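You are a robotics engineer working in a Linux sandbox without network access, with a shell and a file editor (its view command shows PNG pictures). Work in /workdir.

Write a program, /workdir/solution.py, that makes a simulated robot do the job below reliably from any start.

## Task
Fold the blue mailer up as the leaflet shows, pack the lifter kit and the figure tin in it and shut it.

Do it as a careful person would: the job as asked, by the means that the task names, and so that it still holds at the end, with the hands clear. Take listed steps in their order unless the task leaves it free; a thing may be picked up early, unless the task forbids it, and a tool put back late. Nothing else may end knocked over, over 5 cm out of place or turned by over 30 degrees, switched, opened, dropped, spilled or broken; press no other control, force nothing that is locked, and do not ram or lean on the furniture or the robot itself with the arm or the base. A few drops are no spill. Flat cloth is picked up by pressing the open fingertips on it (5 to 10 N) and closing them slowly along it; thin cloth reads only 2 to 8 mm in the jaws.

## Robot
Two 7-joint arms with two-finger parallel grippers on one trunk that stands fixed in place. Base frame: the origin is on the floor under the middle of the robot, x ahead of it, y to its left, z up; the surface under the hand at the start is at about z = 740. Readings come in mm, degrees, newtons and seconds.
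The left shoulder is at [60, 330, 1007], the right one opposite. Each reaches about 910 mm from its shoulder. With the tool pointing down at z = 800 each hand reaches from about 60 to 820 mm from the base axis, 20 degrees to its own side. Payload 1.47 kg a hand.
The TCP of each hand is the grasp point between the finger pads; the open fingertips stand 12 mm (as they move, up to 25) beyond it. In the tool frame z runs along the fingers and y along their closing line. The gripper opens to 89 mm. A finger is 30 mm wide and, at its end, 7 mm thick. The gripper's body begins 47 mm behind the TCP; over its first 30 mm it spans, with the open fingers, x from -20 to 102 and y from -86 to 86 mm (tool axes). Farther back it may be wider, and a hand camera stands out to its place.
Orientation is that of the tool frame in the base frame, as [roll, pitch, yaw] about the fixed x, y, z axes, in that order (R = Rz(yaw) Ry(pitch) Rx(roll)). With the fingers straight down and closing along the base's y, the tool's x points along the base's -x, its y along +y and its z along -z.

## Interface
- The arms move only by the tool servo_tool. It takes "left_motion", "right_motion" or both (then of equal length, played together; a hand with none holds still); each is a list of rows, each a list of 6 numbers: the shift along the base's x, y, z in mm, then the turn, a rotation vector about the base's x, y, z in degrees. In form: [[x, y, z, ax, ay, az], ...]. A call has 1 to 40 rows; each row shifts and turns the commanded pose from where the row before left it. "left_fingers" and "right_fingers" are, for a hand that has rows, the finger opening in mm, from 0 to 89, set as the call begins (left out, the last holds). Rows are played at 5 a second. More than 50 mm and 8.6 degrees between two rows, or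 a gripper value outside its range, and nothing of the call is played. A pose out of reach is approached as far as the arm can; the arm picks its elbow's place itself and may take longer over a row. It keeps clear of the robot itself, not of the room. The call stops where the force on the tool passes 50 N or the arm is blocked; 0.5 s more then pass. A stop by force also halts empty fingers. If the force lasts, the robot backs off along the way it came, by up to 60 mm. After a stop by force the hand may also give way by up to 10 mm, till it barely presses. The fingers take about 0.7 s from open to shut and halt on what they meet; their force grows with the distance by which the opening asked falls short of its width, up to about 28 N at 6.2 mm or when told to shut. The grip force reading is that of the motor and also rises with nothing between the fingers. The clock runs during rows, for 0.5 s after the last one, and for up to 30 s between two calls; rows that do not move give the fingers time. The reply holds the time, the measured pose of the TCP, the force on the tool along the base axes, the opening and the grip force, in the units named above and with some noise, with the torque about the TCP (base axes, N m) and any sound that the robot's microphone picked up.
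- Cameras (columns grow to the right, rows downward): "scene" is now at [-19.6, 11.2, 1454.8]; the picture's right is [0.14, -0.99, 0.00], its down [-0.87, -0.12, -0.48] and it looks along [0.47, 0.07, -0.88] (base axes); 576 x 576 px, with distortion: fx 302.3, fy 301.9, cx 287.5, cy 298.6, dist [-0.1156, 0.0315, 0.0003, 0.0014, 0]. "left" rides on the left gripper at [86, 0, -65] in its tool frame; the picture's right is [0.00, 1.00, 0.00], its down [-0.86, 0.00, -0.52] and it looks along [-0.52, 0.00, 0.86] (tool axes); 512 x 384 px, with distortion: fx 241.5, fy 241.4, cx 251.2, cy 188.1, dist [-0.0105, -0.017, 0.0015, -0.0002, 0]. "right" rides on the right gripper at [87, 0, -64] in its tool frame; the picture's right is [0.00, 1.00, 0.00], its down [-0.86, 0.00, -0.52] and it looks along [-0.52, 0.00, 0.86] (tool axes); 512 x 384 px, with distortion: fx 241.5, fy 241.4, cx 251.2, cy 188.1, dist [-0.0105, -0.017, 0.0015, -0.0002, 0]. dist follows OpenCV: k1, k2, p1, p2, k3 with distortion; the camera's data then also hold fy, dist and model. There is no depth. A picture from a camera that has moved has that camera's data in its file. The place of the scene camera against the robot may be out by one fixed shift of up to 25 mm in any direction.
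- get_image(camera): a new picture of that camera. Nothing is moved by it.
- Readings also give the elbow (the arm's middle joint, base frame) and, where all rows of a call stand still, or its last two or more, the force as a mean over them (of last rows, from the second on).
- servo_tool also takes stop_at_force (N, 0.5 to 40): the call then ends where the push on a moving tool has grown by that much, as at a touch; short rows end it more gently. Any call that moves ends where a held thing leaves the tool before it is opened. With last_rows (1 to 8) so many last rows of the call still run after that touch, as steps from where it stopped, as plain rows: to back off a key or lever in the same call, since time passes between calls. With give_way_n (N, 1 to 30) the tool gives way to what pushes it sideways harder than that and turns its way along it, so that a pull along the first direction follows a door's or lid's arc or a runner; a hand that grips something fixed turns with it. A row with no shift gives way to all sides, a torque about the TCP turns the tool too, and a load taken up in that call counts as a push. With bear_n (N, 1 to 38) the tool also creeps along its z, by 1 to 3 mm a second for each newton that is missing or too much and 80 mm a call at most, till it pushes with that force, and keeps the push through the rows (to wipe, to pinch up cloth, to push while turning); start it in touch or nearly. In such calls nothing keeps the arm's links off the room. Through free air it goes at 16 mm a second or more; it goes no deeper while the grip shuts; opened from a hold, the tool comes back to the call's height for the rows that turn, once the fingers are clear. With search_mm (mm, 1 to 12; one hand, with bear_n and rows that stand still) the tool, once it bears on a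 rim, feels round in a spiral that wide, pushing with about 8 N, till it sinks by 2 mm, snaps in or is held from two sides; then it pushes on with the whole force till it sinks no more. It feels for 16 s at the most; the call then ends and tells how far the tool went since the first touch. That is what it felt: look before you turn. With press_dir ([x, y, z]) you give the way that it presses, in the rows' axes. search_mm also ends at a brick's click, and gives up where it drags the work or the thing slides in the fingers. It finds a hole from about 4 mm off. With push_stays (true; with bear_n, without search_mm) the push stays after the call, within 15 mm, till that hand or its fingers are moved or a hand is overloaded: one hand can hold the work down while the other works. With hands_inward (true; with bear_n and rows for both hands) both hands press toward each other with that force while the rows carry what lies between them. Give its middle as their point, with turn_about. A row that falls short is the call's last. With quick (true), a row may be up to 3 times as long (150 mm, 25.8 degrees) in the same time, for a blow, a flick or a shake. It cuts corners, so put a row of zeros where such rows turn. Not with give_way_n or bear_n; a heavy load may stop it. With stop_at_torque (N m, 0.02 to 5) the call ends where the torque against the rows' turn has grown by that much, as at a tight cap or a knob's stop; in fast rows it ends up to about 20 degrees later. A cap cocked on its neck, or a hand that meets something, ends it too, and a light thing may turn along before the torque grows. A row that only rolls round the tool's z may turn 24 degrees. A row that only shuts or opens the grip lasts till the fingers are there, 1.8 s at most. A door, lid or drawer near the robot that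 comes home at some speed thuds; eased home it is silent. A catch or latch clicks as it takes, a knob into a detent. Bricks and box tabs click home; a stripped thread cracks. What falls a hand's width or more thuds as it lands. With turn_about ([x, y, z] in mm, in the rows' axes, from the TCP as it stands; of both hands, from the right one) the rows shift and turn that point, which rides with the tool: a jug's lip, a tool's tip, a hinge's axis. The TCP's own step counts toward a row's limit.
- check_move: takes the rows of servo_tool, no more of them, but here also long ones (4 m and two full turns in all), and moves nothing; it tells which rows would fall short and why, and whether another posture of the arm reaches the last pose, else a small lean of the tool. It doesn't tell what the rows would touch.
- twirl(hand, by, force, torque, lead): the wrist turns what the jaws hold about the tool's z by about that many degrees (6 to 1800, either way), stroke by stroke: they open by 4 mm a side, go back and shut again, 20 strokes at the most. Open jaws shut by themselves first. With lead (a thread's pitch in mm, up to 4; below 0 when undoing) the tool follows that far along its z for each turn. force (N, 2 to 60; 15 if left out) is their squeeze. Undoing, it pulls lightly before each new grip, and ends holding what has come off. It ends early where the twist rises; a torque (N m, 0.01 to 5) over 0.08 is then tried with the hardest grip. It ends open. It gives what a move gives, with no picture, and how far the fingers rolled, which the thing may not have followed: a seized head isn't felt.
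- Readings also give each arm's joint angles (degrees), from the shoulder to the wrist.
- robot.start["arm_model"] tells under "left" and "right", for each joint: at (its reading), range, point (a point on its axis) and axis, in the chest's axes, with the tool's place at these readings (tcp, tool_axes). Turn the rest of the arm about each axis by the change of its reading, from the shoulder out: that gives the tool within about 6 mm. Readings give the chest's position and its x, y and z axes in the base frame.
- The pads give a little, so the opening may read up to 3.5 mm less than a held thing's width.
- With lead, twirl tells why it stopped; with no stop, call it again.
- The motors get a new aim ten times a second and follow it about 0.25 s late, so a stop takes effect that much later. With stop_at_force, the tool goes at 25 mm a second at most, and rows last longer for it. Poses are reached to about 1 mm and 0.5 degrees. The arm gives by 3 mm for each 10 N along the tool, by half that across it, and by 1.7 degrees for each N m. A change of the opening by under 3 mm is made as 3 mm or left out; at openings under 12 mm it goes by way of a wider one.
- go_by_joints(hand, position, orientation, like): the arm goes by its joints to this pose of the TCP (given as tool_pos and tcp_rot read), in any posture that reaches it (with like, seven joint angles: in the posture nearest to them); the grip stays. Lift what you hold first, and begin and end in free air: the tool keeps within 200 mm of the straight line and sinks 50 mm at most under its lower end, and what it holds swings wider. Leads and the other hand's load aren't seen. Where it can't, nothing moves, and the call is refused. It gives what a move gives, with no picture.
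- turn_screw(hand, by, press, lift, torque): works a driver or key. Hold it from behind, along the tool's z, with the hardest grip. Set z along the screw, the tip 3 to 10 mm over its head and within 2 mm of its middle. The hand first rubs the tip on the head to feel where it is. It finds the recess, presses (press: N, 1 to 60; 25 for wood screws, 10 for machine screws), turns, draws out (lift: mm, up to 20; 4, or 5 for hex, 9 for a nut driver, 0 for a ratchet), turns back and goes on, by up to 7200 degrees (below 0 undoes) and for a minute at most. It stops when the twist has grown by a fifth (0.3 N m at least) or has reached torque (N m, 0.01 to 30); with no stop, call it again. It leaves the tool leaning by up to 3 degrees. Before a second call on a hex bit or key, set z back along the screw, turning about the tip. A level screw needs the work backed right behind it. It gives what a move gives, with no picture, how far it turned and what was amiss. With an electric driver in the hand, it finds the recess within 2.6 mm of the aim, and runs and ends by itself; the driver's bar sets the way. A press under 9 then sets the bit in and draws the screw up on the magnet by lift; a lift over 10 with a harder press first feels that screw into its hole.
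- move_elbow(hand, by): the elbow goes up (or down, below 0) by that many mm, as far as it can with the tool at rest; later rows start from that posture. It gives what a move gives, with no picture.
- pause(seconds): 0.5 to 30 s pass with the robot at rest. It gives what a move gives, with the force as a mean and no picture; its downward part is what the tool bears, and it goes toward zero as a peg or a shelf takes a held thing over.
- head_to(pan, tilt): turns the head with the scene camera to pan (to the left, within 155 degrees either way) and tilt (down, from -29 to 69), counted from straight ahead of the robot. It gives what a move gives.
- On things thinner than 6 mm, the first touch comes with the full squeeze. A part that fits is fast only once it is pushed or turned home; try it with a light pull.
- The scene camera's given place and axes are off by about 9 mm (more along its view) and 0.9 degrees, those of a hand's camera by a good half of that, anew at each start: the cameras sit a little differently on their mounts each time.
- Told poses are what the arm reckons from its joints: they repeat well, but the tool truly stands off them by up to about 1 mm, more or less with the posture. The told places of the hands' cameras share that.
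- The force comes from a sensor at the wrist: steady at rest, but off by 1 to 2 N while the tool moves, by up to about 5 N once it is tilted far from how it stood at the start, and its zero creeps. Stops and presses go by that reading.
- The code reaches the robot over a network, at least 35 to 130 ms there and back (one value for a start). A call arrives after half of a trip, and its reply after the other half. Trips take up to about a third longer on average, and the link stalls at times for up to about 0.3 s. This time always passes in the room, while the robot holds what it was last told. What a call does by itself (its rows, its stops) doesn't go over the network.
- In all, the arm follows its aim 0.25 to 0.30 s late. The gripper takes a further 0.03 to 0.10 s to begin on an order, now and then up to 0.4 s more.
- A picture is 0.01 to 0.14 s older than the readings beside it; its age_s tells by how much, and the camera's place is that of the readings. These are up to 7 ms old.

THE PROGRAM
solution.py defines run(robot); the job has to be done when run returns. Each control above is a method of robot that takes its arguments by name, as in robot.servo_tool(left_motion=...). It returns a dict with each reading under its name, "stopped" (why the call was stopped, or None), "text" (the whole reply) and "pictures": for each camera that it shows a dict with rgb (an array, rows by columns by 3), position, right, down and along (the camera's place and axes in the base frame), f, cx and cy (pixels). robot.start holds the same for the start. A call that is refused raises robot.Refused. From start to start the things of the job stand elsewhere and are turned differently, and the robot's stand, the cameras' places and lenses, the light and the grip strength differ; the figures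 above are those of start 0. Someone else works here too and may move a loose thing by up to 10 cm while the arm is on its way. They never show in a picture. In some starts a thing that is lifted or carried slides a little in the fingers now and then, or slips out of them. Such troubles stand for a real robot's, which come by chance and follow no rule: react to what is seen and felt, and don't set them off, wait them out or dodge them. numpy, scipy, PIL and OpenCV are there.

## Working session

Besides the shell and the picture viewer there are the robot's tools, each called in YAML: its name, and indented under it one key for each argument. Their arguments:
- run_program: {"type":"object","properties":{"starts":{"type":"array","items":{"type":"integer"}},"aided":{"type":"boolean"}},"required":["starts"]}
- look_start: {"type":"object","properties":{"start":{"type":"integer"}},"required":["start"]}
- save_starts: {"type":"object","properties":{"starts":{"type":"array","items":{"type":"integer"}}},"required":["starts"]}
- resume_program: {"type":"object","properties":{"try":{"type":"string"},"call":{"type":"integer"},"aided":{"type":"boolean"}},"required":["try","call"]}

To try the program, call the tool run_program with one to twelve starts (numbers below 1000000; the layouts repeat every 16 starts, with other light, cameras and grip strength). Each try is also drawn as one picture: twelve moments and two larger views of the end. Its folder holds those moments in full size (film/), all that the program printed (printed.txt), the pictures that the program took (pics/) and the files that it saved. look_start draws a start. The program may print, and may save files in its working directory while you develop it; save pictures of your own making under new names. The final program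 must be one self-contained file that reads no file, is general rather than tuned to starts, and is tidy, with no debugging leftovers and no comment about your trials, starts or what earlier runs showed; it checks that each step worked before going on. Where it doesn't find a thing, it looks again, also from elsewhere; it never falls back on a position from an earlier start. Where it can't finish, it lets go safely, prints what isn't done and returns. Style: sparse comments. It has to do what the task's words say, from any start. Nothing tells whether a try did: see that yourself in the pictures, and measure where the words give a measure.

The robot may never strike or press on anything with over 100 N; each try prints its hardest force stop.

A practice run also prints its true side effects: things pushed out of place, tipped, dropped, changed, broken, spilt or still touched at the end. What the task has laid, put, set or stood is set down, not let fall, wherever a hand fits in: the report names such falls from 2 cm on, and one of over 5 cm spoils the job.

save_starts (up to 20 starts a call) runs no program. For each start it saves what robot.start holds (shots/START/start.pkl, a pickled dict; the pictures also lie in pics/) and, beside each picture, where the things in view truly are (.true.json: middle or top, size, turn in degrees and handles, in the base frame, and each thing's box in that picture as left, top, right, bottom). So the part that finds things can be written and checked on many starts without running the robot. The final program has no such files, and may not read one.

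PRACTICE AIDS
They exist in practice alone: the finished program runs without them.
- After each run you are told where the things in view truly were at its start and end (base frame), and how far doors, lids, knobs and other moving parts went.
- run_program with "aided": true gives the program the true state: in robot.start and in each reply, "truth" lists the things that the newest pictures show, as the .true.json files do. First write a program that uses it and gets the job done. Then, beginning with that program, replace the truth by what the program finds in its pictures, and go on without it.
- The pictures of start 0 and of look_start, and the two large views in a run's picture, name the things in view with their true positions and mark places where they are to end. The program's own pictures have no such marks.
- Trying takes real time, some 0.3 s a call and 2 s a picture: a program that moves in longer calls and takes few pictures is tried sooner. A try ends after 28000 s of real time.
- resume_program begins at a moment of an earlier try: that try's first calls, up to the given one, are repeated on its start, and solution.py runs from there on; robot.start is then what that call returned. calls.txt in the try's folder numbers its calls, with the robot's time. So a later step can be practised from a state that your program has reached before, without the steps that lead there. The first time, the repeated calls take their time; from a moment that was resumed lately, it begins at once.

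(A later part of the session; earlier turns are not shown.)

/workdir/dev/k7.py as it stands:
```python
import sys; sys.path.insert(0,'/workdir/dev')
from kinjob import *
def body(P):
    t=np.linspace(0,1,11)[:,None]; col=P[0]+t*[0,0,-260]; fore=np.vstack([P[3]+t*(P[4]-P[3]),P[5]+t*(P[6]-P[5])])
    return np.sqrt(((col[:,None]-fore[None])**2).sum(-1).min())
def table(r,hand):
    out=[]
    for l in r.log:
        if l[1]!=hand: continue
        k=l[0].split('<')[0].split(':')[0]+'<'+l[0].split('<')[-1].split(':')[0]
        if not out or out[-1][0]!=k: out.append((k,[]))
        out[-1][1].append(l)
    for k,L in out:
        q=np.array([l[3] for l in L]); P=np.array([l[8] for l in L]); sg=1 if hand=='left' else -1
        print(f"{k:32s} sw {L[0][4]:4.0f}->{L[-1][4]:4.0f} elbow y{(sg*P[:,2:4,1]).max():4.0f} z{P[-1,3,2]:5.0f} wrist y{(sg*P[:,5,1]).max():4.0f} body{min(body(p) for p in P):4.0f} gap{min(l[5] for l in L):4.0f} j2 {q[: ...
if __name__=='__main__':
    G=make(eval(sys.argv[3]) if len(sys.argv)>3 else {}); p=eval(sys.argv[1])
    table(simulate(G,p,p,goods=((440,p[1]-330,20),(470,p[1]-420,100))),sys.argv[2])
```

```bash
cd /workdir; cat src/c_arms.py; cat src/z_dev.py
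```

```text
class Arms:
    """Plays paths of poses given in the mailer's frame."""

    def __init__(self, robot):
        self.robot = robot
        self.reply = robot.start
        self.origin, self.axes = vec(0, 0, TABLE), np.eye(3)
        self.aim = {side: self.measured(side) for side in HAND}
        self.clicked = False

    def measured(self, side):
        angles = self.reply[HAND[side] + "_tcp_rot"]
        return (vec(*self.reply[HAND[side] + "_tool_pos"]),
                Rotation.from_euler("xyz", angles, degrees=True).as_matrix())

    def settle(self, *sides):
        self.aim.update({side: self.measured(side) for side in sides})

    def local(self, pose):
        return self.axes.T @ (pose[0] - self.origin), self.axes.T @ pose[1]

    def pose(self, side):
        return self.local(self.aim[side])

    def position(self, side):
        return self.local(self.measured(side))[0]

    def force(self, side):
        return self.axes.T @ self.reply[HAND[side] + "_ft_force"]

    def opening(self, side):
        return self.reply[HAND[side] + "_gripper_width"]

    def holds_card(self, side):
        return 1.5 < self.opening(side) < 5.5

    def rows(self, paths, step):
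        rows = {side: [] for side in paths}
        for k in range(max(map(len, paths.values()))):
            legs = {}
            for side, path in paths.items():
                position, rotation = path[min(k, len(path) - 1)]
                old, new = self.aim[side], (self.origin + self.axes @ position, self.axes @ rotation)
                legs[side] = np.r_[new[0] - old[0], Rotation.from_matrix(new[1] @ old[1].T).as_rotvec(degrees=True)]
                self.aim[side] = new
            size = max(max(np.linalg.norm(leg[:3]) / step, np.linalg.norm(leg[3:]) / 8) for leg in legs.values())
            count = max(1, int(np.ceil(size - 1e-6)))
            for side, leg in legs.items():
                rows[side] += [(leg / count).tolist()] * count
        return rows

    def play(self, paths, fingers=None, step=40, slack=15, **options):
        """Returns whether the paths were played to their end, or False after a touch that was asked for."""
        rows, short = self.rows(paths, step), False
        options.update({HAND[side] + "_fingers": float(width) for side, width in (fingers or {}).items()})
        for first in range(0, max(map(len, rows.values())), 40):
            motion = {HAND[side] + "_motion": part[first:first + 40] for side, part in rows.items()}
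            self.reply = self.robot.servo_tool(**motion, **options)
            self.clicked |= "click" in str(self.reply.get("heard"))
            short |= "out of reach" in self.reply["text"]
            if self.reply["stopped"]:
                break
        stopped = self.reply["stopped"]
        gap = max(np.linalg.norm(self.measured(side)[0] - self.aim[side][0]) for side in paths)
        if stopped or short or "bear_n" in options:
            self.settle(*paths)
        if stopped and not (fingers if "left the tool" in stopped else "stop_at_force" in options):
            raise Failed(stopped)
        if short and not stopped and gap > slack:
            raise Failed("a pose is out of the arm's reach")
        return not stopped

    def move(self, side, path, fingers=None, **options):
        return self.play({side: path}, None if fingers is None else {side: fingers}, **options)

    def nudge(self, side, *by, **options):
        return self.move(side, [shifted(self.pose(side), *by)], **options)

    def travel(self, paths, fingers=None):
        """A move that ends in free air, where the measured pose is the commanded one."""
        self.play(paths, fingers, slack=60)
        self.settle(*paths)

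    def fly(self, side, path, fingers=None):
        self.travel({side: path}, None if fingers is None else {side: fingers})

    def posture(self, side, pose, elbow, wrist):
        """Joint angles for a pose, with the upper arm leant outward by about `elbow` and the last joint near `wrist`."""
        model = self.robot.start["arm_model"][HAND[side]]
        position, rotation = self.origin + self.axes @ pose[0] - self.robot.start["chest position"], self.axes @ pose[1]

        def misses(joints):
            axes, shift, points = np.eye(3), np.zeros(3), []
            for point, axis, angle in zip(np.array(model["point"]), model["axis"], joints - model["at"]):
                points.append(shift + axes @ point)
                axes = axes @ turn(unit(vec(*axis)), angle)
                shift = points[-1] - axes @ point
            return np.r_[shift + axes @ model["tcp"] - position,
                         200 * (axes @ np.transpose(model["tool_axes"]) - rotation).ravel(),
                         30 * (unit(points[3] - points[0]) - (0, side * sin(elbow), cos(elbow)))]

        lowest, highest = np.transpose(model["range"]) + [[8], [-8]]
        lowest[1:3] = 15
        lowest[6], highest[6] = max(lowest[6], wrist - 110), min(highest[6], wrist + 110)
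        return least_squares(misses, [*POSTURE, wrist], bounds=(lowest, highest)).x

    def swing_to(self, side, pose, elbow, wrist=-80):
        """Goes through free air by the joints, since rows would let the elbow drift."""
        angles = Rotation.from_matrix(self.axes @ pose[1]).as_euler("xyz", degrees=True)
        position, like = self.origin + self.axes @ pose[0], self.posture(side, pose, elbow, wrist)
        try:
            self.reply = self.robot.go_by_joints(hand=HAND[side], position=position.tolist(),
                                                 orientation=angles.tolist(), like=like.tolist())
        except self.robot.Refused:
            return self.fly(side, [pose])
        self.settle(side)
        require(not self.reply["stopped"], self.reply["stopped"])

    def draw_in_elbow(self, side):
        if side * self.reply[HAND[side] + "_elbow"][1] > 560:
            self.reply = self.robot.move_elbow(hand=HAND[side], by=50)
            self.settle(side)

    def grip(self, side, width):
        self.move(side, [self.pose(side)] * 4, width)
        return self.opening(side)

    def touch(self, side, depth, force=2):
        """Goes down slowly; returns whether it met something."""
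        return not self.nudge(side, 0, 0, -depth, step=1.5, stop_at_force=force)

    def bear(self, side, force):
        self.nudge(side, 0, 0, 0, bear_n=force, push_stays=True, press_dir=[0, 0, -1])

    def wait(self, seconds):
        self.reply = self.robot.pause(seconds=seconds)




# ---- development shim ----
import sys, pickle, time
np.set_printoptions(precision=1, suppress=True, linewidth=200)
def truth_name(h):
    if isinstance(h,str): return {'front':'front wall','back':'back wall','lid':'lid','tuck':'tuck flap','floor':'blue mailer'}[h]
    s=HAND[h[1]]
    if h[0]=='ear': return f"{s} {'back' if h[2]>0 else 'front'} ear"
    return s+' '+{'outer':'outer wall','top':'wall top','inner':'inner wall','wing':'lid wing'}[h[0]]
def short(h): return h if isinstance(h,str) else h[0][:3]+'LR'[h[1]<0]+('' if len(h)<3 else 'bf'[h[2]<0])
class Spy:
    def __init__(s,robot):
        s.r=robot; s.start=robot.start; s.Refused=robot.Refused; s.n=0; s.rec=[]; s.log=[]; s.job=None; s.T={}; s.stamp={}; s.looks=[]; s.snap={'maps':None}
    def where(s):
        f=sys._getframe(2); w=[]
        while f:
            if f.f_locals.get('self').__class__.__name__=='Job' and f.f_code.co_name not in('look','insist','work','track'): w.append(f'{f.f_code.co_name}:{f.f_lineno}')
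            f=f.f_back
        return '<'.join(w[:1]+w[1:][-1:])
    def __getattr__(s,name):
        def call(**kw):
            try: o=getattr(s.r,name)(**kw)
            except s.Refused as e: print('!!Refused',name,str(e)[:200]); raise
            s.n+=1; w=s.where(); j=s.job; e=j.eyes
            s.snap[s.n]=dict(state=e.state(),mounts=e.mounts.copy(),tints=dict(e.tints),fixed=set(e.fixed),goods=dict(e.goods),holder=j.holder,aim=None if o.get('stopped') or 'bear_n' in kw else dict(j.arms.aim))
            if e.room is not None: s.snap['maps']=s.snap['maps'] or [np.int16(np.clip(m,-100,100)) for m in(e.inland,e.room)]
            if name=='get_image':
                T={t['name'].replace('blue mailer ',''):t for t in o.get('truth') or []}; s.T.update(T); s.stamp.update({k:s.n for k in T})
                s.rec.append(dict(n=s.n,cam=kw['camera'],where=w,truth=T,angles=dict(s.job.angles),place=np.array(s.job.eyes.place),reply={k:v for k,v in o.items() if k.startswith(('left_','right_'))}))
                if o.get('heard'): print(s.n,'heard',o['heard'])
            elif name in('go_by_joints','move_elbow'): print(s.n,w,name,kw['hand'],np.round(o[kw['hand']+'_joint angles']).astype(int),o[kw['hand']+'_elbow'],'!!'+o['stopped'] if o['stopped'] else '')
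            elif name=='servo_tool':
                s.log.append(dict(n=s.n,where=w,kw=kw,o={k:v for k,v in o.items() if k not in('pictures','truth')}))
                a=s.job.arms; t=''
                for side,h in HAND.items():
                    if h+'_motion' in kw:
                        p=a.axes.T@(np.array(o[h+'_tool_pos'])-a.origin)
                        t+=f" {h[0]}{p} e{p-a.pose(side)[0]} F{a.axes.T@o[h+'_ft_force']} w{o[h+'_gripper_width']} j{np.round(o[h+'_joint angles']).astype(int)}"+(f" ELB{o['left_elbow'][1]:.0f}" if side==LEFT and o['left_elbow'][1]>565 else '')
                x=[l for l in o['text'].split('\n') if 'out of reach' in l or 'heard' in l]
                st=o['stopped'] and ('touch' if 'stop_at_force' in kw and 'limit' not in o['stopped'] and 'left the' not in o['stopped'] else '!!'+o['stopped'][:110])
                print(s.n,w,t,st or '',*['!!'+l[:200] if 'reach' in l else l for l in x])
            return o
        return call
_track=Eyes.track
def track(self,h):
    s=self.robot; before=self.state(); t0=time.process_time(); r=_track(self,h)
    new={k:t for k,t in s.T.items() if s.stamp[k]>s.n-3}; m=new.get('blue mailer')
    err=m and np.r_[self.place[:2]-m['centre'][:2],self.place[2]-m['yaw']-90]
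    tr={k:new.get(truth_name(k),{}).get('now',np.nan) for k in self.angles}
    s.snap[s.n]['state']=self.state()
    s.looks.append(dict(n=s.n,before=before,after=self.state(),hinges=list(h),fixed=set(self.fixed),mounts=self.mounts.copy(),tints=dict(self.tints),truth=new,ok=r))
    print(s.n,'LOOK' if r else '!!LOOK',s.where(),self.place,'err',err,'q',np.round(self.quality).astype(int),' '.join(f"{short(k)}{'*'*(k in h)}={a:.0f}/{tr[k]:.0f}" for k,a in self.angles.items() if (k in h and (len(h)<6 or abs(a)>4)) or abs(a-tr[k])>5),m and m['tilt'] and f"tilt={m['tilt']}" or '',f'{time.process_time()-t0:.0f}s')
    return r
Eyes.track=track
_spot=Eyes.spot
def spot(self,name,view,foot=10):
    f=_spot(self,name,view,foot); t=self.robot.T.get(name)
    print(self.robot.n,'SPOT',name,view.camera,f and (f[0],round(f[1]%180)),f'miss {self.miss:.2f}','err',f and t and (f[0]-t['centre']+[0,0,t['size'][2]/2],round((f[1]-t['yaw']+90)%180-90,1)))
    return f
Eyes.spot=spot
_cal=Eyes.calibrate
def calibrate(self):
    r=_cal(self); print('CALIB',r,self.place,self.mounts.round(1).tolist(),{k:round(v,2) for k,v in self.tints.items()},[tuple(int(x) for x in self.support([v],self.state())) for v in self.survey]); return r
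Eyes.calibrate=calibrate
_clear=Eyes.clear_place
def clear_place(self,flat):
    r=_clear(self,flat); print('PLACE',flat,self.place,'->',r); return r
Eyes.clear_place=clear_place
_init=Job.__init__
def init(self,robot): robot.job=self; _init(self,robot)
Job.__init__=init
_run=run
def run(robot):
    s=Spy(robot)
    try: _run(s)
    finally:
        for k in('rec','log','looks','snap'): pickle.dump(getattr(s,k),open(k+'.pkl','wb'))
        print('.'*1480)
```

```bash
cd /workdir; cat src/b_eyes.py; ls dev; cat dev/kinjob.py dev/k15.py dev/mkexp.py dev/ed.py dev/show.sh
```

```text
class Eyes:
    """Keeps the mailer's place and hinge angles, by fitting the card to the edges in pictures."""

    CAMERAS = "left", "right", "scene"

    def __init__(self, robot):
        self.robot, self.card = robot, Card()
        self.place = vec(400, 150, 0)
        self.angles = dict.fromkeys(self.card.names, 0)
        self.mounts = np.zeros((3, 7))
        self.tints = dict.fromkeys(self.CAMERAS, 0.66)
        self.fixed = set()
        self.survey, self.goods = [], {}
        self.inland = self.room = None

    def frame(self):
        return vec(*self.place[:2], TABLE), turn(Z, self.place[2])

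    def state(self):
        return np.r_[self.place, list(self.angles.values())]

    def keep(self, state):
        self.place = state[:3]
        self.angles.update(zip(self.card.names, state[3:]))

    def view(self, camera):
        picture = self.robot.get_image(camera=camera)["pictures"][camera]
        return View(camera, picture, self.mounts[self.CAMERAS.index(camera)], self.tints[camera])

    def fit(self, views, state, slack, play, reaches):
        """Robust least squares; `slack` and `play` tell how far the state and the mounts may be expected to be out."""
        size = len(state)
        start = np.r_[state, self.mounts.ravel()]
        now, stiffness = start.copy(), np.r_[slack, np.ravel(play)] ** -2.0
        for reach in reaches:
            rotations, shifts = folded = self.card.fold(now[:size])
            axes = np.einsum("nij,nj->ni", rotations, self.card.axes)
            pivots = np.einsum("nij,nj->ni", rotations, self.card.pivots) + shifts
            normal, pull = np.diag(stiffness), stiffness * (start - now)
            for view in views:
                match, (eye, sight) = view.match(self.card, folded, reach), view.pose()
                moment = np.radians(np.cross(match.points, match.gain))
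                slope, first = np.zeros((len(moment), len(now))), size + 7 * self.CAMERAS.index(view.camera)
                slope[:, :2] = match.gain[:, :2]
                slope[:, 2] = moment[:, 2] - np.radians(np.cross(vec(*now[:2], 0), match.gain)[:, 2])
                slope[:, 3:size] = moment @ axes.T - np.radians(match.gain @ np.cross(axes, pivots).T)
                slope[:, 3:size] *= self.card.carries[match.panel, :-1]
                slope[:, first:first + 7] = np.c_[-match.gain @ sight, (np.radians(np.cross(eye, match.gain)) - moment) @ sight,
                                                  np.ones(len(moment))]
                weight = 0.3 * match.merit / (1 + (4 * match.offset / reach) ** 2)
                normal += slope.T @ (weight[:, None] * slope)
                pull += slope.T @ (weight * match.offset)
            now += np.linalg.solve(normal, pull)
            self.mounts[:] = now[size:].reshape(3, 7)
        return now[:size]

    def support(self, views, state, reach=3):
        """How many edge points the pictures bear out, and how many they deny."""
        folded = self.card.fold(state)
        matches = [view.match(self.card, folded, reach) for view in views]
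        return sum(match.merit.sum() for match in matches), sum(match.against.sum() for match in matches)

    def search(self, views, state, yaws):
        """The place at which the card's shadow, cast from each camera onto the table, covers most blue."""
        maps = [view.from_above(view.layers[..., 1] - view.layers[..., 2]) for view in views]
        best = -np.inf, state
        for yaw in yaws:
            rotations, shifts = self.card.fold(np.r_[state[:2], yaw, state[3:]])
            score = 0
            for view, seen in zip(views, maps):
                eye, shadow = view.pose()[0], np.zeros((201, 201), np.float32)
                for outline, rotation, shift in zip(self.card.outlines, rotations, shifts):
                    rays = outline @ rotation.T + shift - eye
                    flat = eye[:2] + rays[:, :2] * (eye[2] - TABLE) / np.maximum(-rays[:, 2:], 30) - state[:2]
                    cv2.fillPoly(shadow, [np.int32(np.round(flat[:, ::-1] / CELL + 100))], 1)
                score = score + cv2.filter2D(seen, -1, shadow, borderType=cv2.BORDER_CONSTANT)
            cell = np.unravel_index(score[:170].argmax(), score.shape)
            if score[cell] > best[0]:
                best = score[cell], np.r_[GRID[cell][:2], yaw, state[3:]]
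        return best[1]

    def find_blank(self):
        self.mounts[:] = 0
        for pan, tilt in ((12, 60), (-15, 55), (40, 55)):
            self.robot.head_to(pan=pan, tilt=tilt)
            view = self.view("scene")
            state = self.search([view], self.state(), range(-180, 180, 4))
            state = self.fit([view], state, [10, 10, 5] + [1e-3] * len(self.angles), np.full((3, 7), 1e-3), (8, 6, 4, 4))
            borne_out, denied = self.support([view], state, 5)
            if borne_out > max(90, 2 * denied):
                self.keep(state)
                self.survey = [view]
                return
        raise Failed("the flat mailer is not to be seen")

    def collect(self, camera):
        self.survey.append(self.view(camera))

    def calibrate(self):
        """Finds how the cameras sit on their mounts, and the card's tint in each; returns whether all views agree."""
        fixed, hands = [1e-3] * len(self.angles), self.survey[1:-1]
        play = [[5, 5, 5, 0.6, 0.6, 0.6, 1]] * 2 + [[20, 20, 20, 1, 1, 1, 0.3]]
        state = self.search(hands, self.state(), self.place[2] + np.arange(-6, 7, 2))
        self.mounts[2, :3] += self.survey[0].pose()[1].T @ np.r_[(state - self.state())[:2], 0]
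        state = self.fit(self.survey, state, [30, 30, 10] + fixed, play, (14, 14, 10, 10, 7, 5, 4, 3, 3, 3))
        self.keep(state)
        origin, axes = self.frame()
        face = origin + np.moveaxis(np.mgrid[-100:250:10, -60:61:10, 3:4], 0, -1)[:, :, 0] @ axes.T
        for camera in self.CAMERAS:
            tints = np.ravel([sample(view.tint, view.project(face)) for view in self.survey if view.camera == camera])
            self.tints[camera] = float(np.median(tints[(tints > 0) & (tints < 0.85)]))
        return all(borne_out > 3 * denied for borne_out, denied in (self.support([view], state) for view in self.survey))

    def scan(self, views, state, hinge):
        index = 3 + self.card.names.index(hinge)
        angles = state[index] + np.arange(-150, 151, 1.5 if hinge in ("back", "lid") else 3)
        best = -np.inf, state
        for angle in angles[(angles > (-110 if hinge == "lid" else -12)) & (angles < 125)]:
            trial = state.copy()
            trial[index] = angle
            score = np.subtract(*self.support(views, trial, 5)) - 0.04 * abs(angle - state[index])
            if score > best[0]:
                best = score, trial
        return best[1]

    def refine(self, views, state, hinges):
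        slack = [8, 8, 4] + [8 if name in hinges else 0.01 if name in self.fixed else 2.5 for name in self.angles]
        play = [[0.7, 0.7, 0.7, 0.1, 0.1, 0.1, 0.2]] * 2 + [[4, 4, 4, 0.3, 0.3, 0.3, 0.2]]
        mounts = self.mounts.copy()
        state = self.fit(views, state, slack, play, (9, 7))
        for hinge in hinges:
            state = self.scan(views, state, hinge)
        self.mounts[:] = mounts
        state = self.fit(views, state, slack, play, (8, 6, 4, 3, 3, 3))
        support = self.support(views, state)
        self.mounts[:] = mounts
        return state, *support

    def track(self, hinges):
        """Measures the mailer anew; the named hinges may stand anywhere. Returns whether it was found."""
        views, expected = [self.view(camera) for camera in self.CAMERAS], self.state()
        best = self.refine(views, expected, hinges)
        for loose in hinges, [name for name in self.angles if name in hinges or name not in self.fixed]:
            if best[1] > max(220, 7 * best[2]):
                break
            other = self.refine(views, self.search(views, expected, expected[2] + np.arange(-40, 41, 4)), loose)
            if other[1] - other[2] > 1.1 * (best[1] - best[2]) + 15:
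                best = other
        self.quality = best[1:]
        if best[1] < max(100, 2.5 * best[2]):
            return False
        self.keep(best[0])
        return True

    def spot(self, name, view, foot=10):
        """Fits the thing's rounded box to the patch of its colour: its foot's middle and its heading, or None."""
        size, eye = vec(*GOODS[name]), view.pose()[0]
        redness, yellowness = np.moveaxis(-np.diff(np.log(view.rgb + 4)), 2, 0)
        if name == "lifter kit":
            mask, radius = (yellowness > 0.55) & (yellowness > redness + 0.38) & (redness > -0.1), 1
        else:
            mask, radius = (redness > 0.35) & (redness > yellowness + 0.12), 2.5
        glare = (view.rgb[..., 1] > 150) & (redness > -0.1) & (np.minimum(redness, yellowness) < 0.12)
        corners = (np.argwhere(np.ones((2, 2, 2))) - 0.5) * (size - 2 * radius) + size * Z / 2
        ways = np.array([cos(np.arange(0, 360, 10)), sin(np.arange(0, 360, 10))])
        best = 1.5, None
        for pixels in [*patches(mask, mask), *patches(mask | glare, mask)]:
            rays = view.rays(pixels)
            top = eye + rays * (TABLE + foot + size[2] - eye[2]) / np.minimum(rays[:, 2:], -0.05)
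            middle, sides, angle = cv2.minAreaRect(np.float32(top[:, :2]))
            if not 0.6 < max(sides) / size[0] < 1.6 or read_map(self.inland, vec(*middle)) < 0:
                continue

            def misses(guess):
                points = guess[:3] + corners @ turn(Z, guess[3]).T
                rounding = radius * view.picture["f"] / np.linalg.norm(points - eye, axis=1, keepdims=True)
                gaps = (view.project(points) @ ways + rounding).max(0) - (pixels @ ways).max(0) - guess[4]
                return np.r_[gaps / (1 + gaps ** 2) ** 0.25, (guess[2] - TABLE - foot) / 4, 2 * (guess[4] - 0.5)]

            found = least_squares(misses, [*middle, TABLE + foot, angle + 90 * (sides[0] < sides[1]), 0.5])
            if np.linalg.norm(found.fun) / 6 < best[0]:
                best = np.linalg.norm(found.fun) / 6, (found.x[:3], (found.x[3] + 45) % 180 - 45)
        self.miss = best[0]
        return best[1]

    def find_good(self, name, cameras, foot=10):
        for camera in cameras:
            found = self.spot(name, self.view(camera), foot)
            if found:
                jump = found[1] - (self.goods[name] or found)[1]
                self.goods[name] = found[0], found[1] - 180 * np.sign(jump) * (abs(jump) > 160)
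                return True
        return False

    def map_table(self):
        """Notes, from the survey's scene picture, how far each spot lies from the table's edge and from other things."""
        view = self.survey[0]
        red, green, blue = np.moveaxis(np.log(view.from_above(view.rgb) + 4), 2, 0)
        origin, axes = self.frame()
        blank = np.uint8(self.card.panel_at((GRID - origin) @ axes) >= 0)
        near = cv2.distanceTransform(1 - blank, cv2.DIST_L2, 3) * CELL
        off = [part - np.median(part[(near > 10) & (near < 60)]) for part in (red - green, green - blue, green)]
        wood = (np.abs(off[0]) < 0.14) & (np.abs(off[1]) < 0.25) & (off[2] > -0.6)
        wood = cv2.morphologyEx(np.uint8(wood), cv2.MORPH_OPEN, np.ones((3, 3))) > 0
        _, labels = cv2.connectedComponents(np.uint8(wood | (near < 10)), connectivity=4)
        free = labels == labels[blank > 0][0]
        table = np.zeros_like(blank)
        cv2.fillConvexPoly(table, cv2.convexHull(np.argwhere(free & wood)[:, ::-1].astype(np.int32)), 1)
        things = cv2.morphologyEx(table & ~free, cv2.MORPH_OPEN, np.ones((7, 7)))
        self.inland, self.room = depth_map(table), depth_map(1 - things)
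        for name in GOODS:
            self.goods[name] = self.spot(name, view)

    def clear_place(self, flat):
        """The place that suits the arms best, with room for the card and the hands."""
        places = np.moveaxis(np.mgrid[300:481:10, 50:281:10, -12:13:2], 0, -1).reshape(-1, 3).astype(float)
        x, y, yaw = places.T

        def lack(depths, points, margin):
            u, v = np.transpose(points)[..., None]
            spots = np.stack([x + u * cos(yaw) - v * sin(yaw), y + u * sin(yaw) + v * cos(yaw)], -1)
            return np.maximum(margin - read_map(depths, spots).min(0), 0)

        goods = np.zeros(GRID.shape[:2], np.uint8)
        for name, found in self.goods.items():
            if found:
                goods |= (np.abs((GRID - found[0]) @ turn(Z, found[1]))[..., :2] < np.divide(GOODS[name][:2], 2)).all(-1)
        end = 270 if flat else 215
        reach = [(u, v) for u in (-50, 0, 50) for v in (-228, 228)] + [(end, v) for v in (-70, 0, 70)]
        reach += [(u, v) for u in (-110, 110, 190) for v in (-135, 135)]
        cost = lack(self.room, reach, 14) + lack(self.inland, [(-DEPTH, -WIDTH), (-DEPTH, WIDTH)], 30)
        if not flat:
            cost += lack(depth_map(1 - goods), [(-60, -290), (-24, -290), (12, -290), (-90, -240), (90, -240)], 15)
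        strain = ((x - 420) / 15) ** 2 + ((y - 140) / 30) ** 2 + ((yaw - 2) / 2) ** 2
        return places[np.argmin(3 * cost + strain + np.hypot(x - self.place[0], y - self.place[1]) / 20)]


cam.py
col.py
e1.py
e10.py
e11.py
e12.py
e13.py
e14.py
e15.py
e16.py
e17.py
e18.py
e19.py
e2.py
e3.py
e4.py
e5.py
e6.py
e7.py
e8.py
e9.py
ed.py
fake.py
ik.py
k1.py
k10.py
k11.py
k12.py
k13.py
k14.py
k15.py
k2.py
k3.py
k4.py
k5.py
k6.py
k7.py
k8.py
k9.py
kin.py
kinjob.py
lib0.py
lib1.py
lib2.py
lib3.py
mkexp.py
mont.py
p.py
show.sh
sw.py
v1.py
v2.py
v3.py
v4.py
v5.py
v6.py
v7.py
vis.py
wc2.py
wingclear.py
x1.py
x2.py
x3.py
import sys; sys.path.insert(0,'/workdir/dev')
from fake import *
def make(over={}):
    G={}
    src=''.join(open(f'/workdir/src/{n}.py').read()+'\n' for n in('a_head',))+'\n'*(0)
    exec(src,G); exec(open('/workdir/src/b_model.py').read(),G); exec(open('/workdir/src/c_arms.py').read(),G); exec(compile(open('/workdir/src/d_steps.py').read(),'d','exec'),G); G.update(over)
    G['GOODS']={"lifter kit": (100, 52, 19), "figure tin": (70, 44, 17)}
    class Eyes:
        def __init__(s,r):
            s.angles=dict.fromkeys(G['cut_out'](),0); s.n=0; s.fixed=set()
        def frame(s): return np.array([*s.place[:2],740.]),G['turn'](G['Z'],s.place[2])
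        def find_blank(s): pass
        def collect(s,c): pass
        def map_table(s): pass
        def calibrate(s): return True
        def track(s,h):
            if h==('floor','front'): s.angles['floor']=6
            if 'back' in h and 75<s.angles['back']<85: s.angles['back']=77
            return True
        def clear_place(s,flat): return s.goal if flat else s.goal2
        def find_good(s,name,cams,foot=10):
            if foot!=10: s.goods[name]=(np.r_[s.place[:2],740+foot],s.place[2]+90)
            return True
    G['Eyes']=Eyes
    A=G['Arms']; A.holds_card=lambda s,side:True
    def touch(s,side,depth,force=2): s.nudge(side,0,0,-depth/2); return True
    A.touch=touch; g=A.grip
    A.grip=lambda s,side,w:g(s,side,w)+4
    A.opening=lambda s,side:{'roll_side':9,'put_in':s.reply['right_gripper_width']+4}.get(sys._getframe(1).f_code.co_name,s.reply[G['HAND'][side]+'_gripper_width'])
    ti=G['Job'].tuck_in; G['Job'].tuck_in=lambda s:(ti(s),60)[1]
    c=[0]
    def force(s,side):
        f=sys._getframe(1); return np.array([0 if 'slack' not in f.f_locals else -5,0,0])
    A.force=force
    return G
def simulate(G,start,goal,goods=((430,-150,20),(450,-250,100)),stages=None,goal2=None):
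    r=Fake(); j=G['Job'](r); e=j.eyes; e.place=np.array(start,float); e.goal=np.array(goal,float); e.goal2=np.array(goal if goal2 is None else goal2,float)
    e.goods={n:(np.array([g[0],g[1],750.]),g[2]) for n,g in zip(G['GOODS'],goods)}
    (stages or (lambda j:j.work()))(j); return r
def troubles(r):
    out={}
    for w,h,err,q,sw,gap,jump,el,P in r.log:
        t=[]
        if err>3: t.append('SHORT')
        if q[3]<38: t.append('stretch')
        if sw<8 and 'survey' not in w: t.append('swivel')
        if gap<165: t.append('gap')
        if jump>32: t.append('jump')
        t+= [f'j{i+1}' for i in range(7) if min(q[i]-LO[i],HI[i]-q[i])<1]
        if t: out.setdefault(h[0]+' '+w,set()).update(t)
    return out
if __name__=='__main__':
    import time; G=make()
    for p in eval(sys.argv[1]):
        t=time.time(); r=simulate(G,p,p); print(p,r.rows,round(time.time()-t,1))
        for k,v in troubles(r).items(): print('   ',k,*sorted(v))
import sys; sys.path.insert(0,'/workdir/dev')
from k12 import *
G=make()
for p in eval(sys.argv[1]):
    r=simulate(G,p,p,goods=((440,p[1]-330,20),(470,p[1]-420,100)))
    print(p); seen=set()
    for l in r.log:
        t=('SHORT' if l[2]>3 else '')+(' body' if body(l[8])<168 else '')+(' elb' if l[1]=='left' and l[7][1]>575 else '')+(' gap' if l[5]<170 else '')
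        if t and (l[0],t) not in seen: seen.add((l[0],t)); print('   ',l[0],l[1],t,round(l[2]),l[3],l[7],round(body(l[8])))
"""mkexp.py RUN CALL expfile: builds solution.py that restores the Job's state at that call and runs work() from expfile."""
import sys,pickle,base64,zlib,os,numpy as np
run,n,f=sys.argv[1],int(sys.argv[2]),sys.argv[3]; d=f'/workdir/runs/{run}/'
if os.path.exists(d+'snap.pkl'):
    S=pickle.load(open(d+'snap.pkl','rb')); st=dict(S[n]); st['maps']=S['maps']
else:
    L=[l for l in pickle.load(open(d+'looks.pkl','rb')) if l['n']<=n][-1]
    st=dict(state=L['after'],mounts=L['mounts'],tints=L['tints'],fixed=L['fixed'],goods={},holder=None,aim=None,maps=None)
blob=base64.b64encode(zlib.compress(pickle.dumps(st))).decode()
open('/tmp/exp.py','w').write(f'''
import base64,zlib
def restore(self):
    st=pickle.loads(zlib.decompress(base64.b64decode("{blob}"))); e=self.eyes
    e.keep(st['state']); e.mounts[:]=st['mounts']; e.tints=st['tints']; e.fixed=st['fixed']; e.goods=st['goods']; self.holder=st['holder']
    if st['maps']: e.inland,e.room=(np.float32(m) for m in st['maps'])
    if st['aim']: self.arms.aim=st['aim']
    self.arms.origin,self.arms.axes=e.frame(); self.robot.n={n}
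def peek(self,cam='scene'):
    self.robot.get_image(camera=cam); T=self.robot.rec[-1]['truth']; m=T.get('blue mailer',{{}})
    print('   TRUE',m.get('centre'),m.get('yaw'),'tilt',m.get('tilt'),{{k:t['now'] for k,t in T.items() if abs(t.get('now',0))>2}})
'''+open(f).read()+'''
def _work(self):
    restore(self)
    try: work(self)
    except Failed as e: print('FAILED',e)
Job.work=_work
''')
os.system('/workdir/build.sh dev /tmp/exp.py')
D,A,E,H,M=('/workdir/src/'+n+'.py' for n in('d_steps','c_arms','b_eyes','a_head','b_model'))
def sub(path,old,new,count=1):
    s=open(path).read(); assert s.count(old)>=1,(path,old); open(path,'w').write(s.replace(old,new) if count==0 else s.replace(old,new,count))
def between(path,a,b,new):
    s=open(path).read(); i=s.index(a); j=s.index(b,i); open(path,'w').write(s[:i]+new+s[j:])
#!/bin/sh
# show.sh RUN from to [j]
if [ -n "$4" ]; then F='s/xxxx//'; else F='s/ j\[[^]]*\]//g'; fi
awk -v a=$2 -v b=$3 '{ if ($1+0>0) n=$1+0; if (n>=a && n<=b) print }' /workdir/runs/$1/printed.txt | grep -v '^\.\.\.\.' | sed -E "$F; s/  +/ /g; s/\[ /[/g; s/ out of reach, approached as far as the arm can//; s/\(1 is at the shoulder\)//; s/np.float64//g; s/array//g" | cut -c1-${W:-230}
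```

```bash
cd /workdir; ls runs | tail -30; cat dev/fake.py dev/k11.py dev/k12.py; cat dev/kin.py
```

```text
055_start208
055_start209
055_start210
055_start213
056_start210
057_start224
057_start226
057_start229
057_start232
058_start227
058_start240
058_start245
058_start248
059_start256
059_start257
059_start258
059_start259
059_start264
059_start269
060_start258
060_start260
060_start262
060_start263
060_start265
060_start266
060_start267
060_start268
060_start270
060_start271
061_start260
"""Kinematic stand-in for the robot."""
import sys, pickle, numpy as np, math
from scipy.spatial.transform import Rotation as Rot
np.set_printoptions(precision=0,suppress=True,linewidth=220)
S=pickle.load(open('/workdir/shots/0/start.pkl','rb')); M=S['arm_model']
LO,HI=np.array(M['left']['range']).T; LO[::2]=-160; HI[::2]=160; LO[6]=-158; HI[6]=158
class Chain:
    def __init__(s,h):
        m=M[h]; s.a=np.array(m['axis']); s.a/=np.linalg.norm(s.a,axis=1)[:,None]; s.p=np.array(m['point'])+[0,0,1007]; s.at=np.array(m['at'])
        s.K=np.array([np.cross(np.eye(3),a) for a in s.a]); s.K2=s.K@s.K; s.tcp=np.array(m['tcp'])+[0,0,1007]; s.R=np.array(m['tool_axes']).T
        s.d=np.diff(np.vstack([s.p,s.tcp]),axis=0)
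    def fk(s,q):
        t=np.radians(q-s.at); Rs=np.eye(3)+np.sin(t)[:,None,None]*s.K+(1-np.cos(t))[:,None,None]*s.K2
        for i in range(1,7): Rs[i]=Rs[i-1]@Rs[i]
        P=np.vstack([s.p[0],s.p[0]+np.cumsum((Rs@s.d[:,:,None])[...,0],0)]); A=(Rs@s.a[:,:,None])[...,0]
        return P,A,Rs[6]@s.R
    def jac(s,q,p,R):
        P,A,b=s.fk(q); D=R@b.T; d=P[7]-P[:7]
        e=np.r_[p-P[7],150*(D[2,1]-D[1,2]),150*(D[0,2]-D[2,0]),150*(D[1,0]-D[0,1])]
        J=np.array([A[:,1]*d[:,2]-A[:,2]*d[:,1],A[:,2]*d[:,0]-A[:,0]*d[:,2],A[:,0]*d[:,1]-A[:,1]*d[:,0],*(300*A.T)])*(math.pi/180)
        return e,J
    def ik(s,q,p,R,n=12,tol=0.5):
        q=np.array(q,float)
        for _ in range(n):
            e,J=s.jac(q,p,R); err=np.linalg.norm(e)
            if err<tol: break
            for _ in range(3):
                d=J.T@np.linalg.solve(J@J.T+0.02*np.eye(6),e); bad=((q<=LO+1e-6)&(d<0))|((q>=HI-1e-6)&(d>0))
                if not bad.any(): break
                J=J*~bad
            q=np.clip(q+d*min(1,15/max(1e-9,np.abs(d).max())),LO,HI)
        return q,err
    def null(s,q):
        P,A,R=s.fk(q); return np.linalg.svd(s.jac(q,P[7],R)[1])[2][-1],P,R
C={h:Chain(h) for h in('left','right')}
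def swivel(h,P):
    Sh,E,W=P[0],P[3],P[5]; a=(W-Sh)/np.linalg.norm(W-Sh); up=np.array([0,0,1])-a*a[2]; up/=np.linalg.norm(up); e=E-Sh; out=np.cross(up,a)*(1 if h=='left' else -1)
    return math.degrees(math.atan2(e@out,e@up))
def cloud(P,R):
    t=np.linspace(0,1,6)[:,None]; fl=P[7]-150*R[:,2]
    return np.vstack([P[0]+t*[0,0,-260],P[0]+t*(P[3]-P[0]),P[3]+t*(P[5]-P[3]),P[6]+t*(fl-P[6])])
class Fake:
    class Refused(Exception): pass
    def __init__(s,q0=None):
        s.q={h:np.array(S[h+'_joint angles']) for h in C}; s.w={h:89 for h in C}; s.cmd={}
        for h in C: P,A,R=C[h].fk(s.q[h]); s.cmd[h]=(P[7],R)
        s.log=[]; s.start=dict(s.reply(),arm_model=M,**{'chest position':[0,0,1007]}); s.rows=0
    def reply(s,stopped=None,text=''):
        o=dict(stopped=stopped,text=text,heard='click')
        for h in C:
            P,A,R=C[h].fk(s.q[h])
            o.update({h+'_tool_pos':P[7],h+'_tcp_rot':Rot.from_matrix(R).as_euler('xyz',degrees=True),h+'_ft_force':np.zeros(3),h+'_gripper_width':s.w[h],h+'_joint angles':s.q[h].copy(),h+'_elbow':P[3]})
        return o
    def where(s):
        f=sys._getframe(2); w=[]
        while f:
            if f.f_locals.get('self').__class__.__name__=='Job': w.append(f'{f.f_code.co_name}:{f.f_lineno}')
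            f=f.f_back
        return '<'.join(w[:2])
    def servo_tool(s,**kw):
        w=s.where(); hs=[h for h in C if h+'_motion' in kw]; n=len(kw[hs[0]+'_motion']); s.rows+=n
        for h in hs:
            if h+'_fingers' in kw: s.w[h]=kw[h+'_fingers']
        for k in range(n):
            errs={}
            for h in hs:
                r=np.array(kw[h+'_motion'][k]); assert np.linalg.norm(r[:3])<=50 and np.linalg.norm(r[3:])<=8.6
                m=2 if np.linalg.norm(r)>15 else 1; D=Rot.from_rotvec(np.radians(r[3:])/m).as_matrix(); q0=s.q[h]
                for _ in range(m):
                    s.cmd[h]=(s.cmd[h][0]+r[:3]/m,D@s.cmd[h][1]); s.q[h],errs[h]=C[h].ik(s.q[h],*s.cmd[h])
                errs[h]=(errs[h],np.abs(s.q[h]-q0).max())
            F={h:C[h].fk(s.q[h]) for h in C}; a,b=(cloud(F[h][0],F[h][2]) for h in C)
            gap=np.sqrt(((a[:,None]-b[None])**2).sum(-1).min())
            for h in hs: s.log.append((w,h,errs[h][0],s.q[h].copy(),swivel(h,F[h][0]),gap,errs[h][1],F[h][0][3],F[h][0]))
        for h in hs:
            if errs[h][0]>3:
                P,A,R=F[h]; s.cmd[h]=(P[7],R); return s.reply(text='out of reach')
        return s.reply()
    def head_to(s,pan,tilt): return s.reply()
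    def pause(s,seconds): return s.reply()
    def move_elbow(s,hand,by):
        c=C[hand]; q=s.q[hand]; z0=c.fk(q)[0][3][2]
        for _ in range(120):
            nv,P,R=c.null(q); need=z0+by-P[3][2]; g=c.fk(q+nv)[0][3][2]-P[3][2]
            if abs(need)<3: break
            x,err=c.ik(q+nv*np.clip(need/g,-3,3),*s.cmd[hand])
            if err>1: break
            q=x
        s.q[hand]=q; return s.reply()
    def go_by_joints(s,hand,position,orientation,like):
        c=C[hand]; p=np.array(position); R=Rot.from_euler('xyz',orientation,degrees=True).as_matrix(); q,err=c.ik(like,p,R,60)
        for _ in range(30):
            nv=c.null(q)[0]; q,err=c.ik(q+nv*np.clip(nv@(like-q),-5,5),p,R)
        q0=s.q[hand]; p0=c.fk(q0)[0][7]; w=s.where(); dev=0
        for t in np.linspace(0,1,9)[1:]:
            s.q[hand]=q0+t*(q-q0); F={h:C[h].fk(s.q[h]) for h in C}; a,b=(cloud(F[h][0],F[h][2]) for h in C); P=F[hand][0]
            s.log.append((w,hand,err,s.q[hand].copy(),swivel(hand,P),np.sqrt(((a[:,None]-b[None])**2).sum(-1).min()),0,P[3],P))
            d=p-p0; k=np.clip((P[7]-p0)@d/(d@d+1e-9),0,1); e=P[7]-p0-k*d
            if np.linalg.norm(e)>np.linalg.norm(dev): dev=e
        s.dev=getattr(s,'dev',[])+[(w+f' {q0} {q}',hand,dev)]
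        s.q[hand]=q; s.cmd[hand]=(p,R); return s.reply()
import sys; sys.path.insert(0,'/workdir/dev'); sys.argv=['','L']
from k2 import *
for k,p in enumerate(LAY):
    try: print(k,p,start(p))
    except Exception as e:
        import traceback; print(k,p,e,[f'{f.name}:{f.lineno}' for f in traceback.extract_tb(e.__traceback__)][3:])
import sys; sys.path.insert(0,'/workdir/dev')
from k7 import *
def stage(G,p,name):
    def go(j):
        a=j.arms; L,R=G['LEFT'],G['RIGHT']
        for side in(L,R):
            h=G['HAND'][side]; j.robot.q[h]=a.posture(side,a.local(G['park_pose'](side)),35,-80); P,_,Rm=C[h].fk(j.robot.q[h]); j.robot.cmd[h]=(P[7],Rm)
        a.reply=j.robot.reply(); a.settle(L,R); j.angles.update(front=85,back=77); j.gather(); j.robot.log.clear()
        try:
            for n in name:
                if n=='a': j.fold_ears(L)
                if n=='b': j.fold_ears(R)
                if n=='c': j.roll_side(L)
                if n=='d': j.roll_side(R)
                if n=='e': j.fold_wing(R)
                if n=='f': j.fold_wing(L)
                if n=='g': j.lay_lid_back()
                if n=='h': j.angles.update(lid=-49,tuck=73); j.shut()
        except G['Failed'] as e: pass
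    r=simulate(G,p,p,stages=go)
    left=[l for l in r.log if l[1]=='left']; right=[l for l in r.log if l[1]=='right']
    return max(l[7][1] for l in left),min(body(l[8]) for l in left),min(body(l[8]) for l in right),min(l[3][3] for l in right),max(l[2] for l in r.log),min(l[5] for l in r.log)
if __name__=='__main__':
    G=make()
    for p in eval(sys.argv[2]):
        print(p,end=' ')
        for n in sys.argv[1].split(','):
            e,bl,br,j4,err,gap=stage(G,p,n); print(f"| {n} e{e:.0f} L{bl:.0f} R{br:.0f}",f'j4={j4:.0f}'*int(j4<45)+' SHORT'*int(err>3)+f' gap{gap:.0f}'*int(gap<175),end='')
        print(flush=True)
import numpy as np, pickle
from scipy.spatial.transform import Rotation as Rot
np.set_printoptions(precision=1,suppress=True,linewidth=200)
S=pickle.load(open('/workdir/shots/0/start.pkl','rb'))
M=S['arm_model']
def fk(h,q):
    m=M[h]; R=np.eye(3); t=np.zeros(3); pts=[];ax=[]
    for i in range(7):
        a=np.array(m['axis'][i]); a/=np.linalg.norm(a); p=np.array(m['point'][i])
        pts.append(R@p+t+[0,0,1007]); ax.append(R@a)
        Ri=Rot.from_rotvec(a*np.radians(q[i]-m['at'][i])).as_matrix()
        t=t+R@(p-Ri@p); R=R@Ri
    return R@np.array(m['tcp'])+t+[0,0,1007], R@np.array(m['tool_axes']).T, np.array(pts), np.array(ax)
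if __name__=='__main__':
    for h in('left','right'):
        for q in ([0]*7,[90,0,0,90,0,90,0],M[h]['at'],[106.4, -116.0, -59.1, 156.7, -72.1, 126.0, -175.6],[163.7, -91.4, -87.0, 103.7, -90.5, 70.5, -175.1]):
            p,R,P,A=fk(h,q); print(h,q,p,Rot.from_matrix(R).as_euler('xyz',degrees=True),P[3],P[5])
    for s in range(16):
        d=pickle.load(open(f'/workdir/shots/{s}/start.pkl','rb'))
        print(s,d['left_tool_pos'],d['right_tool_pos'],d['left_joint angles'],d['right_joint angles'],d['chest position'],d['head pan, tilt'])
```

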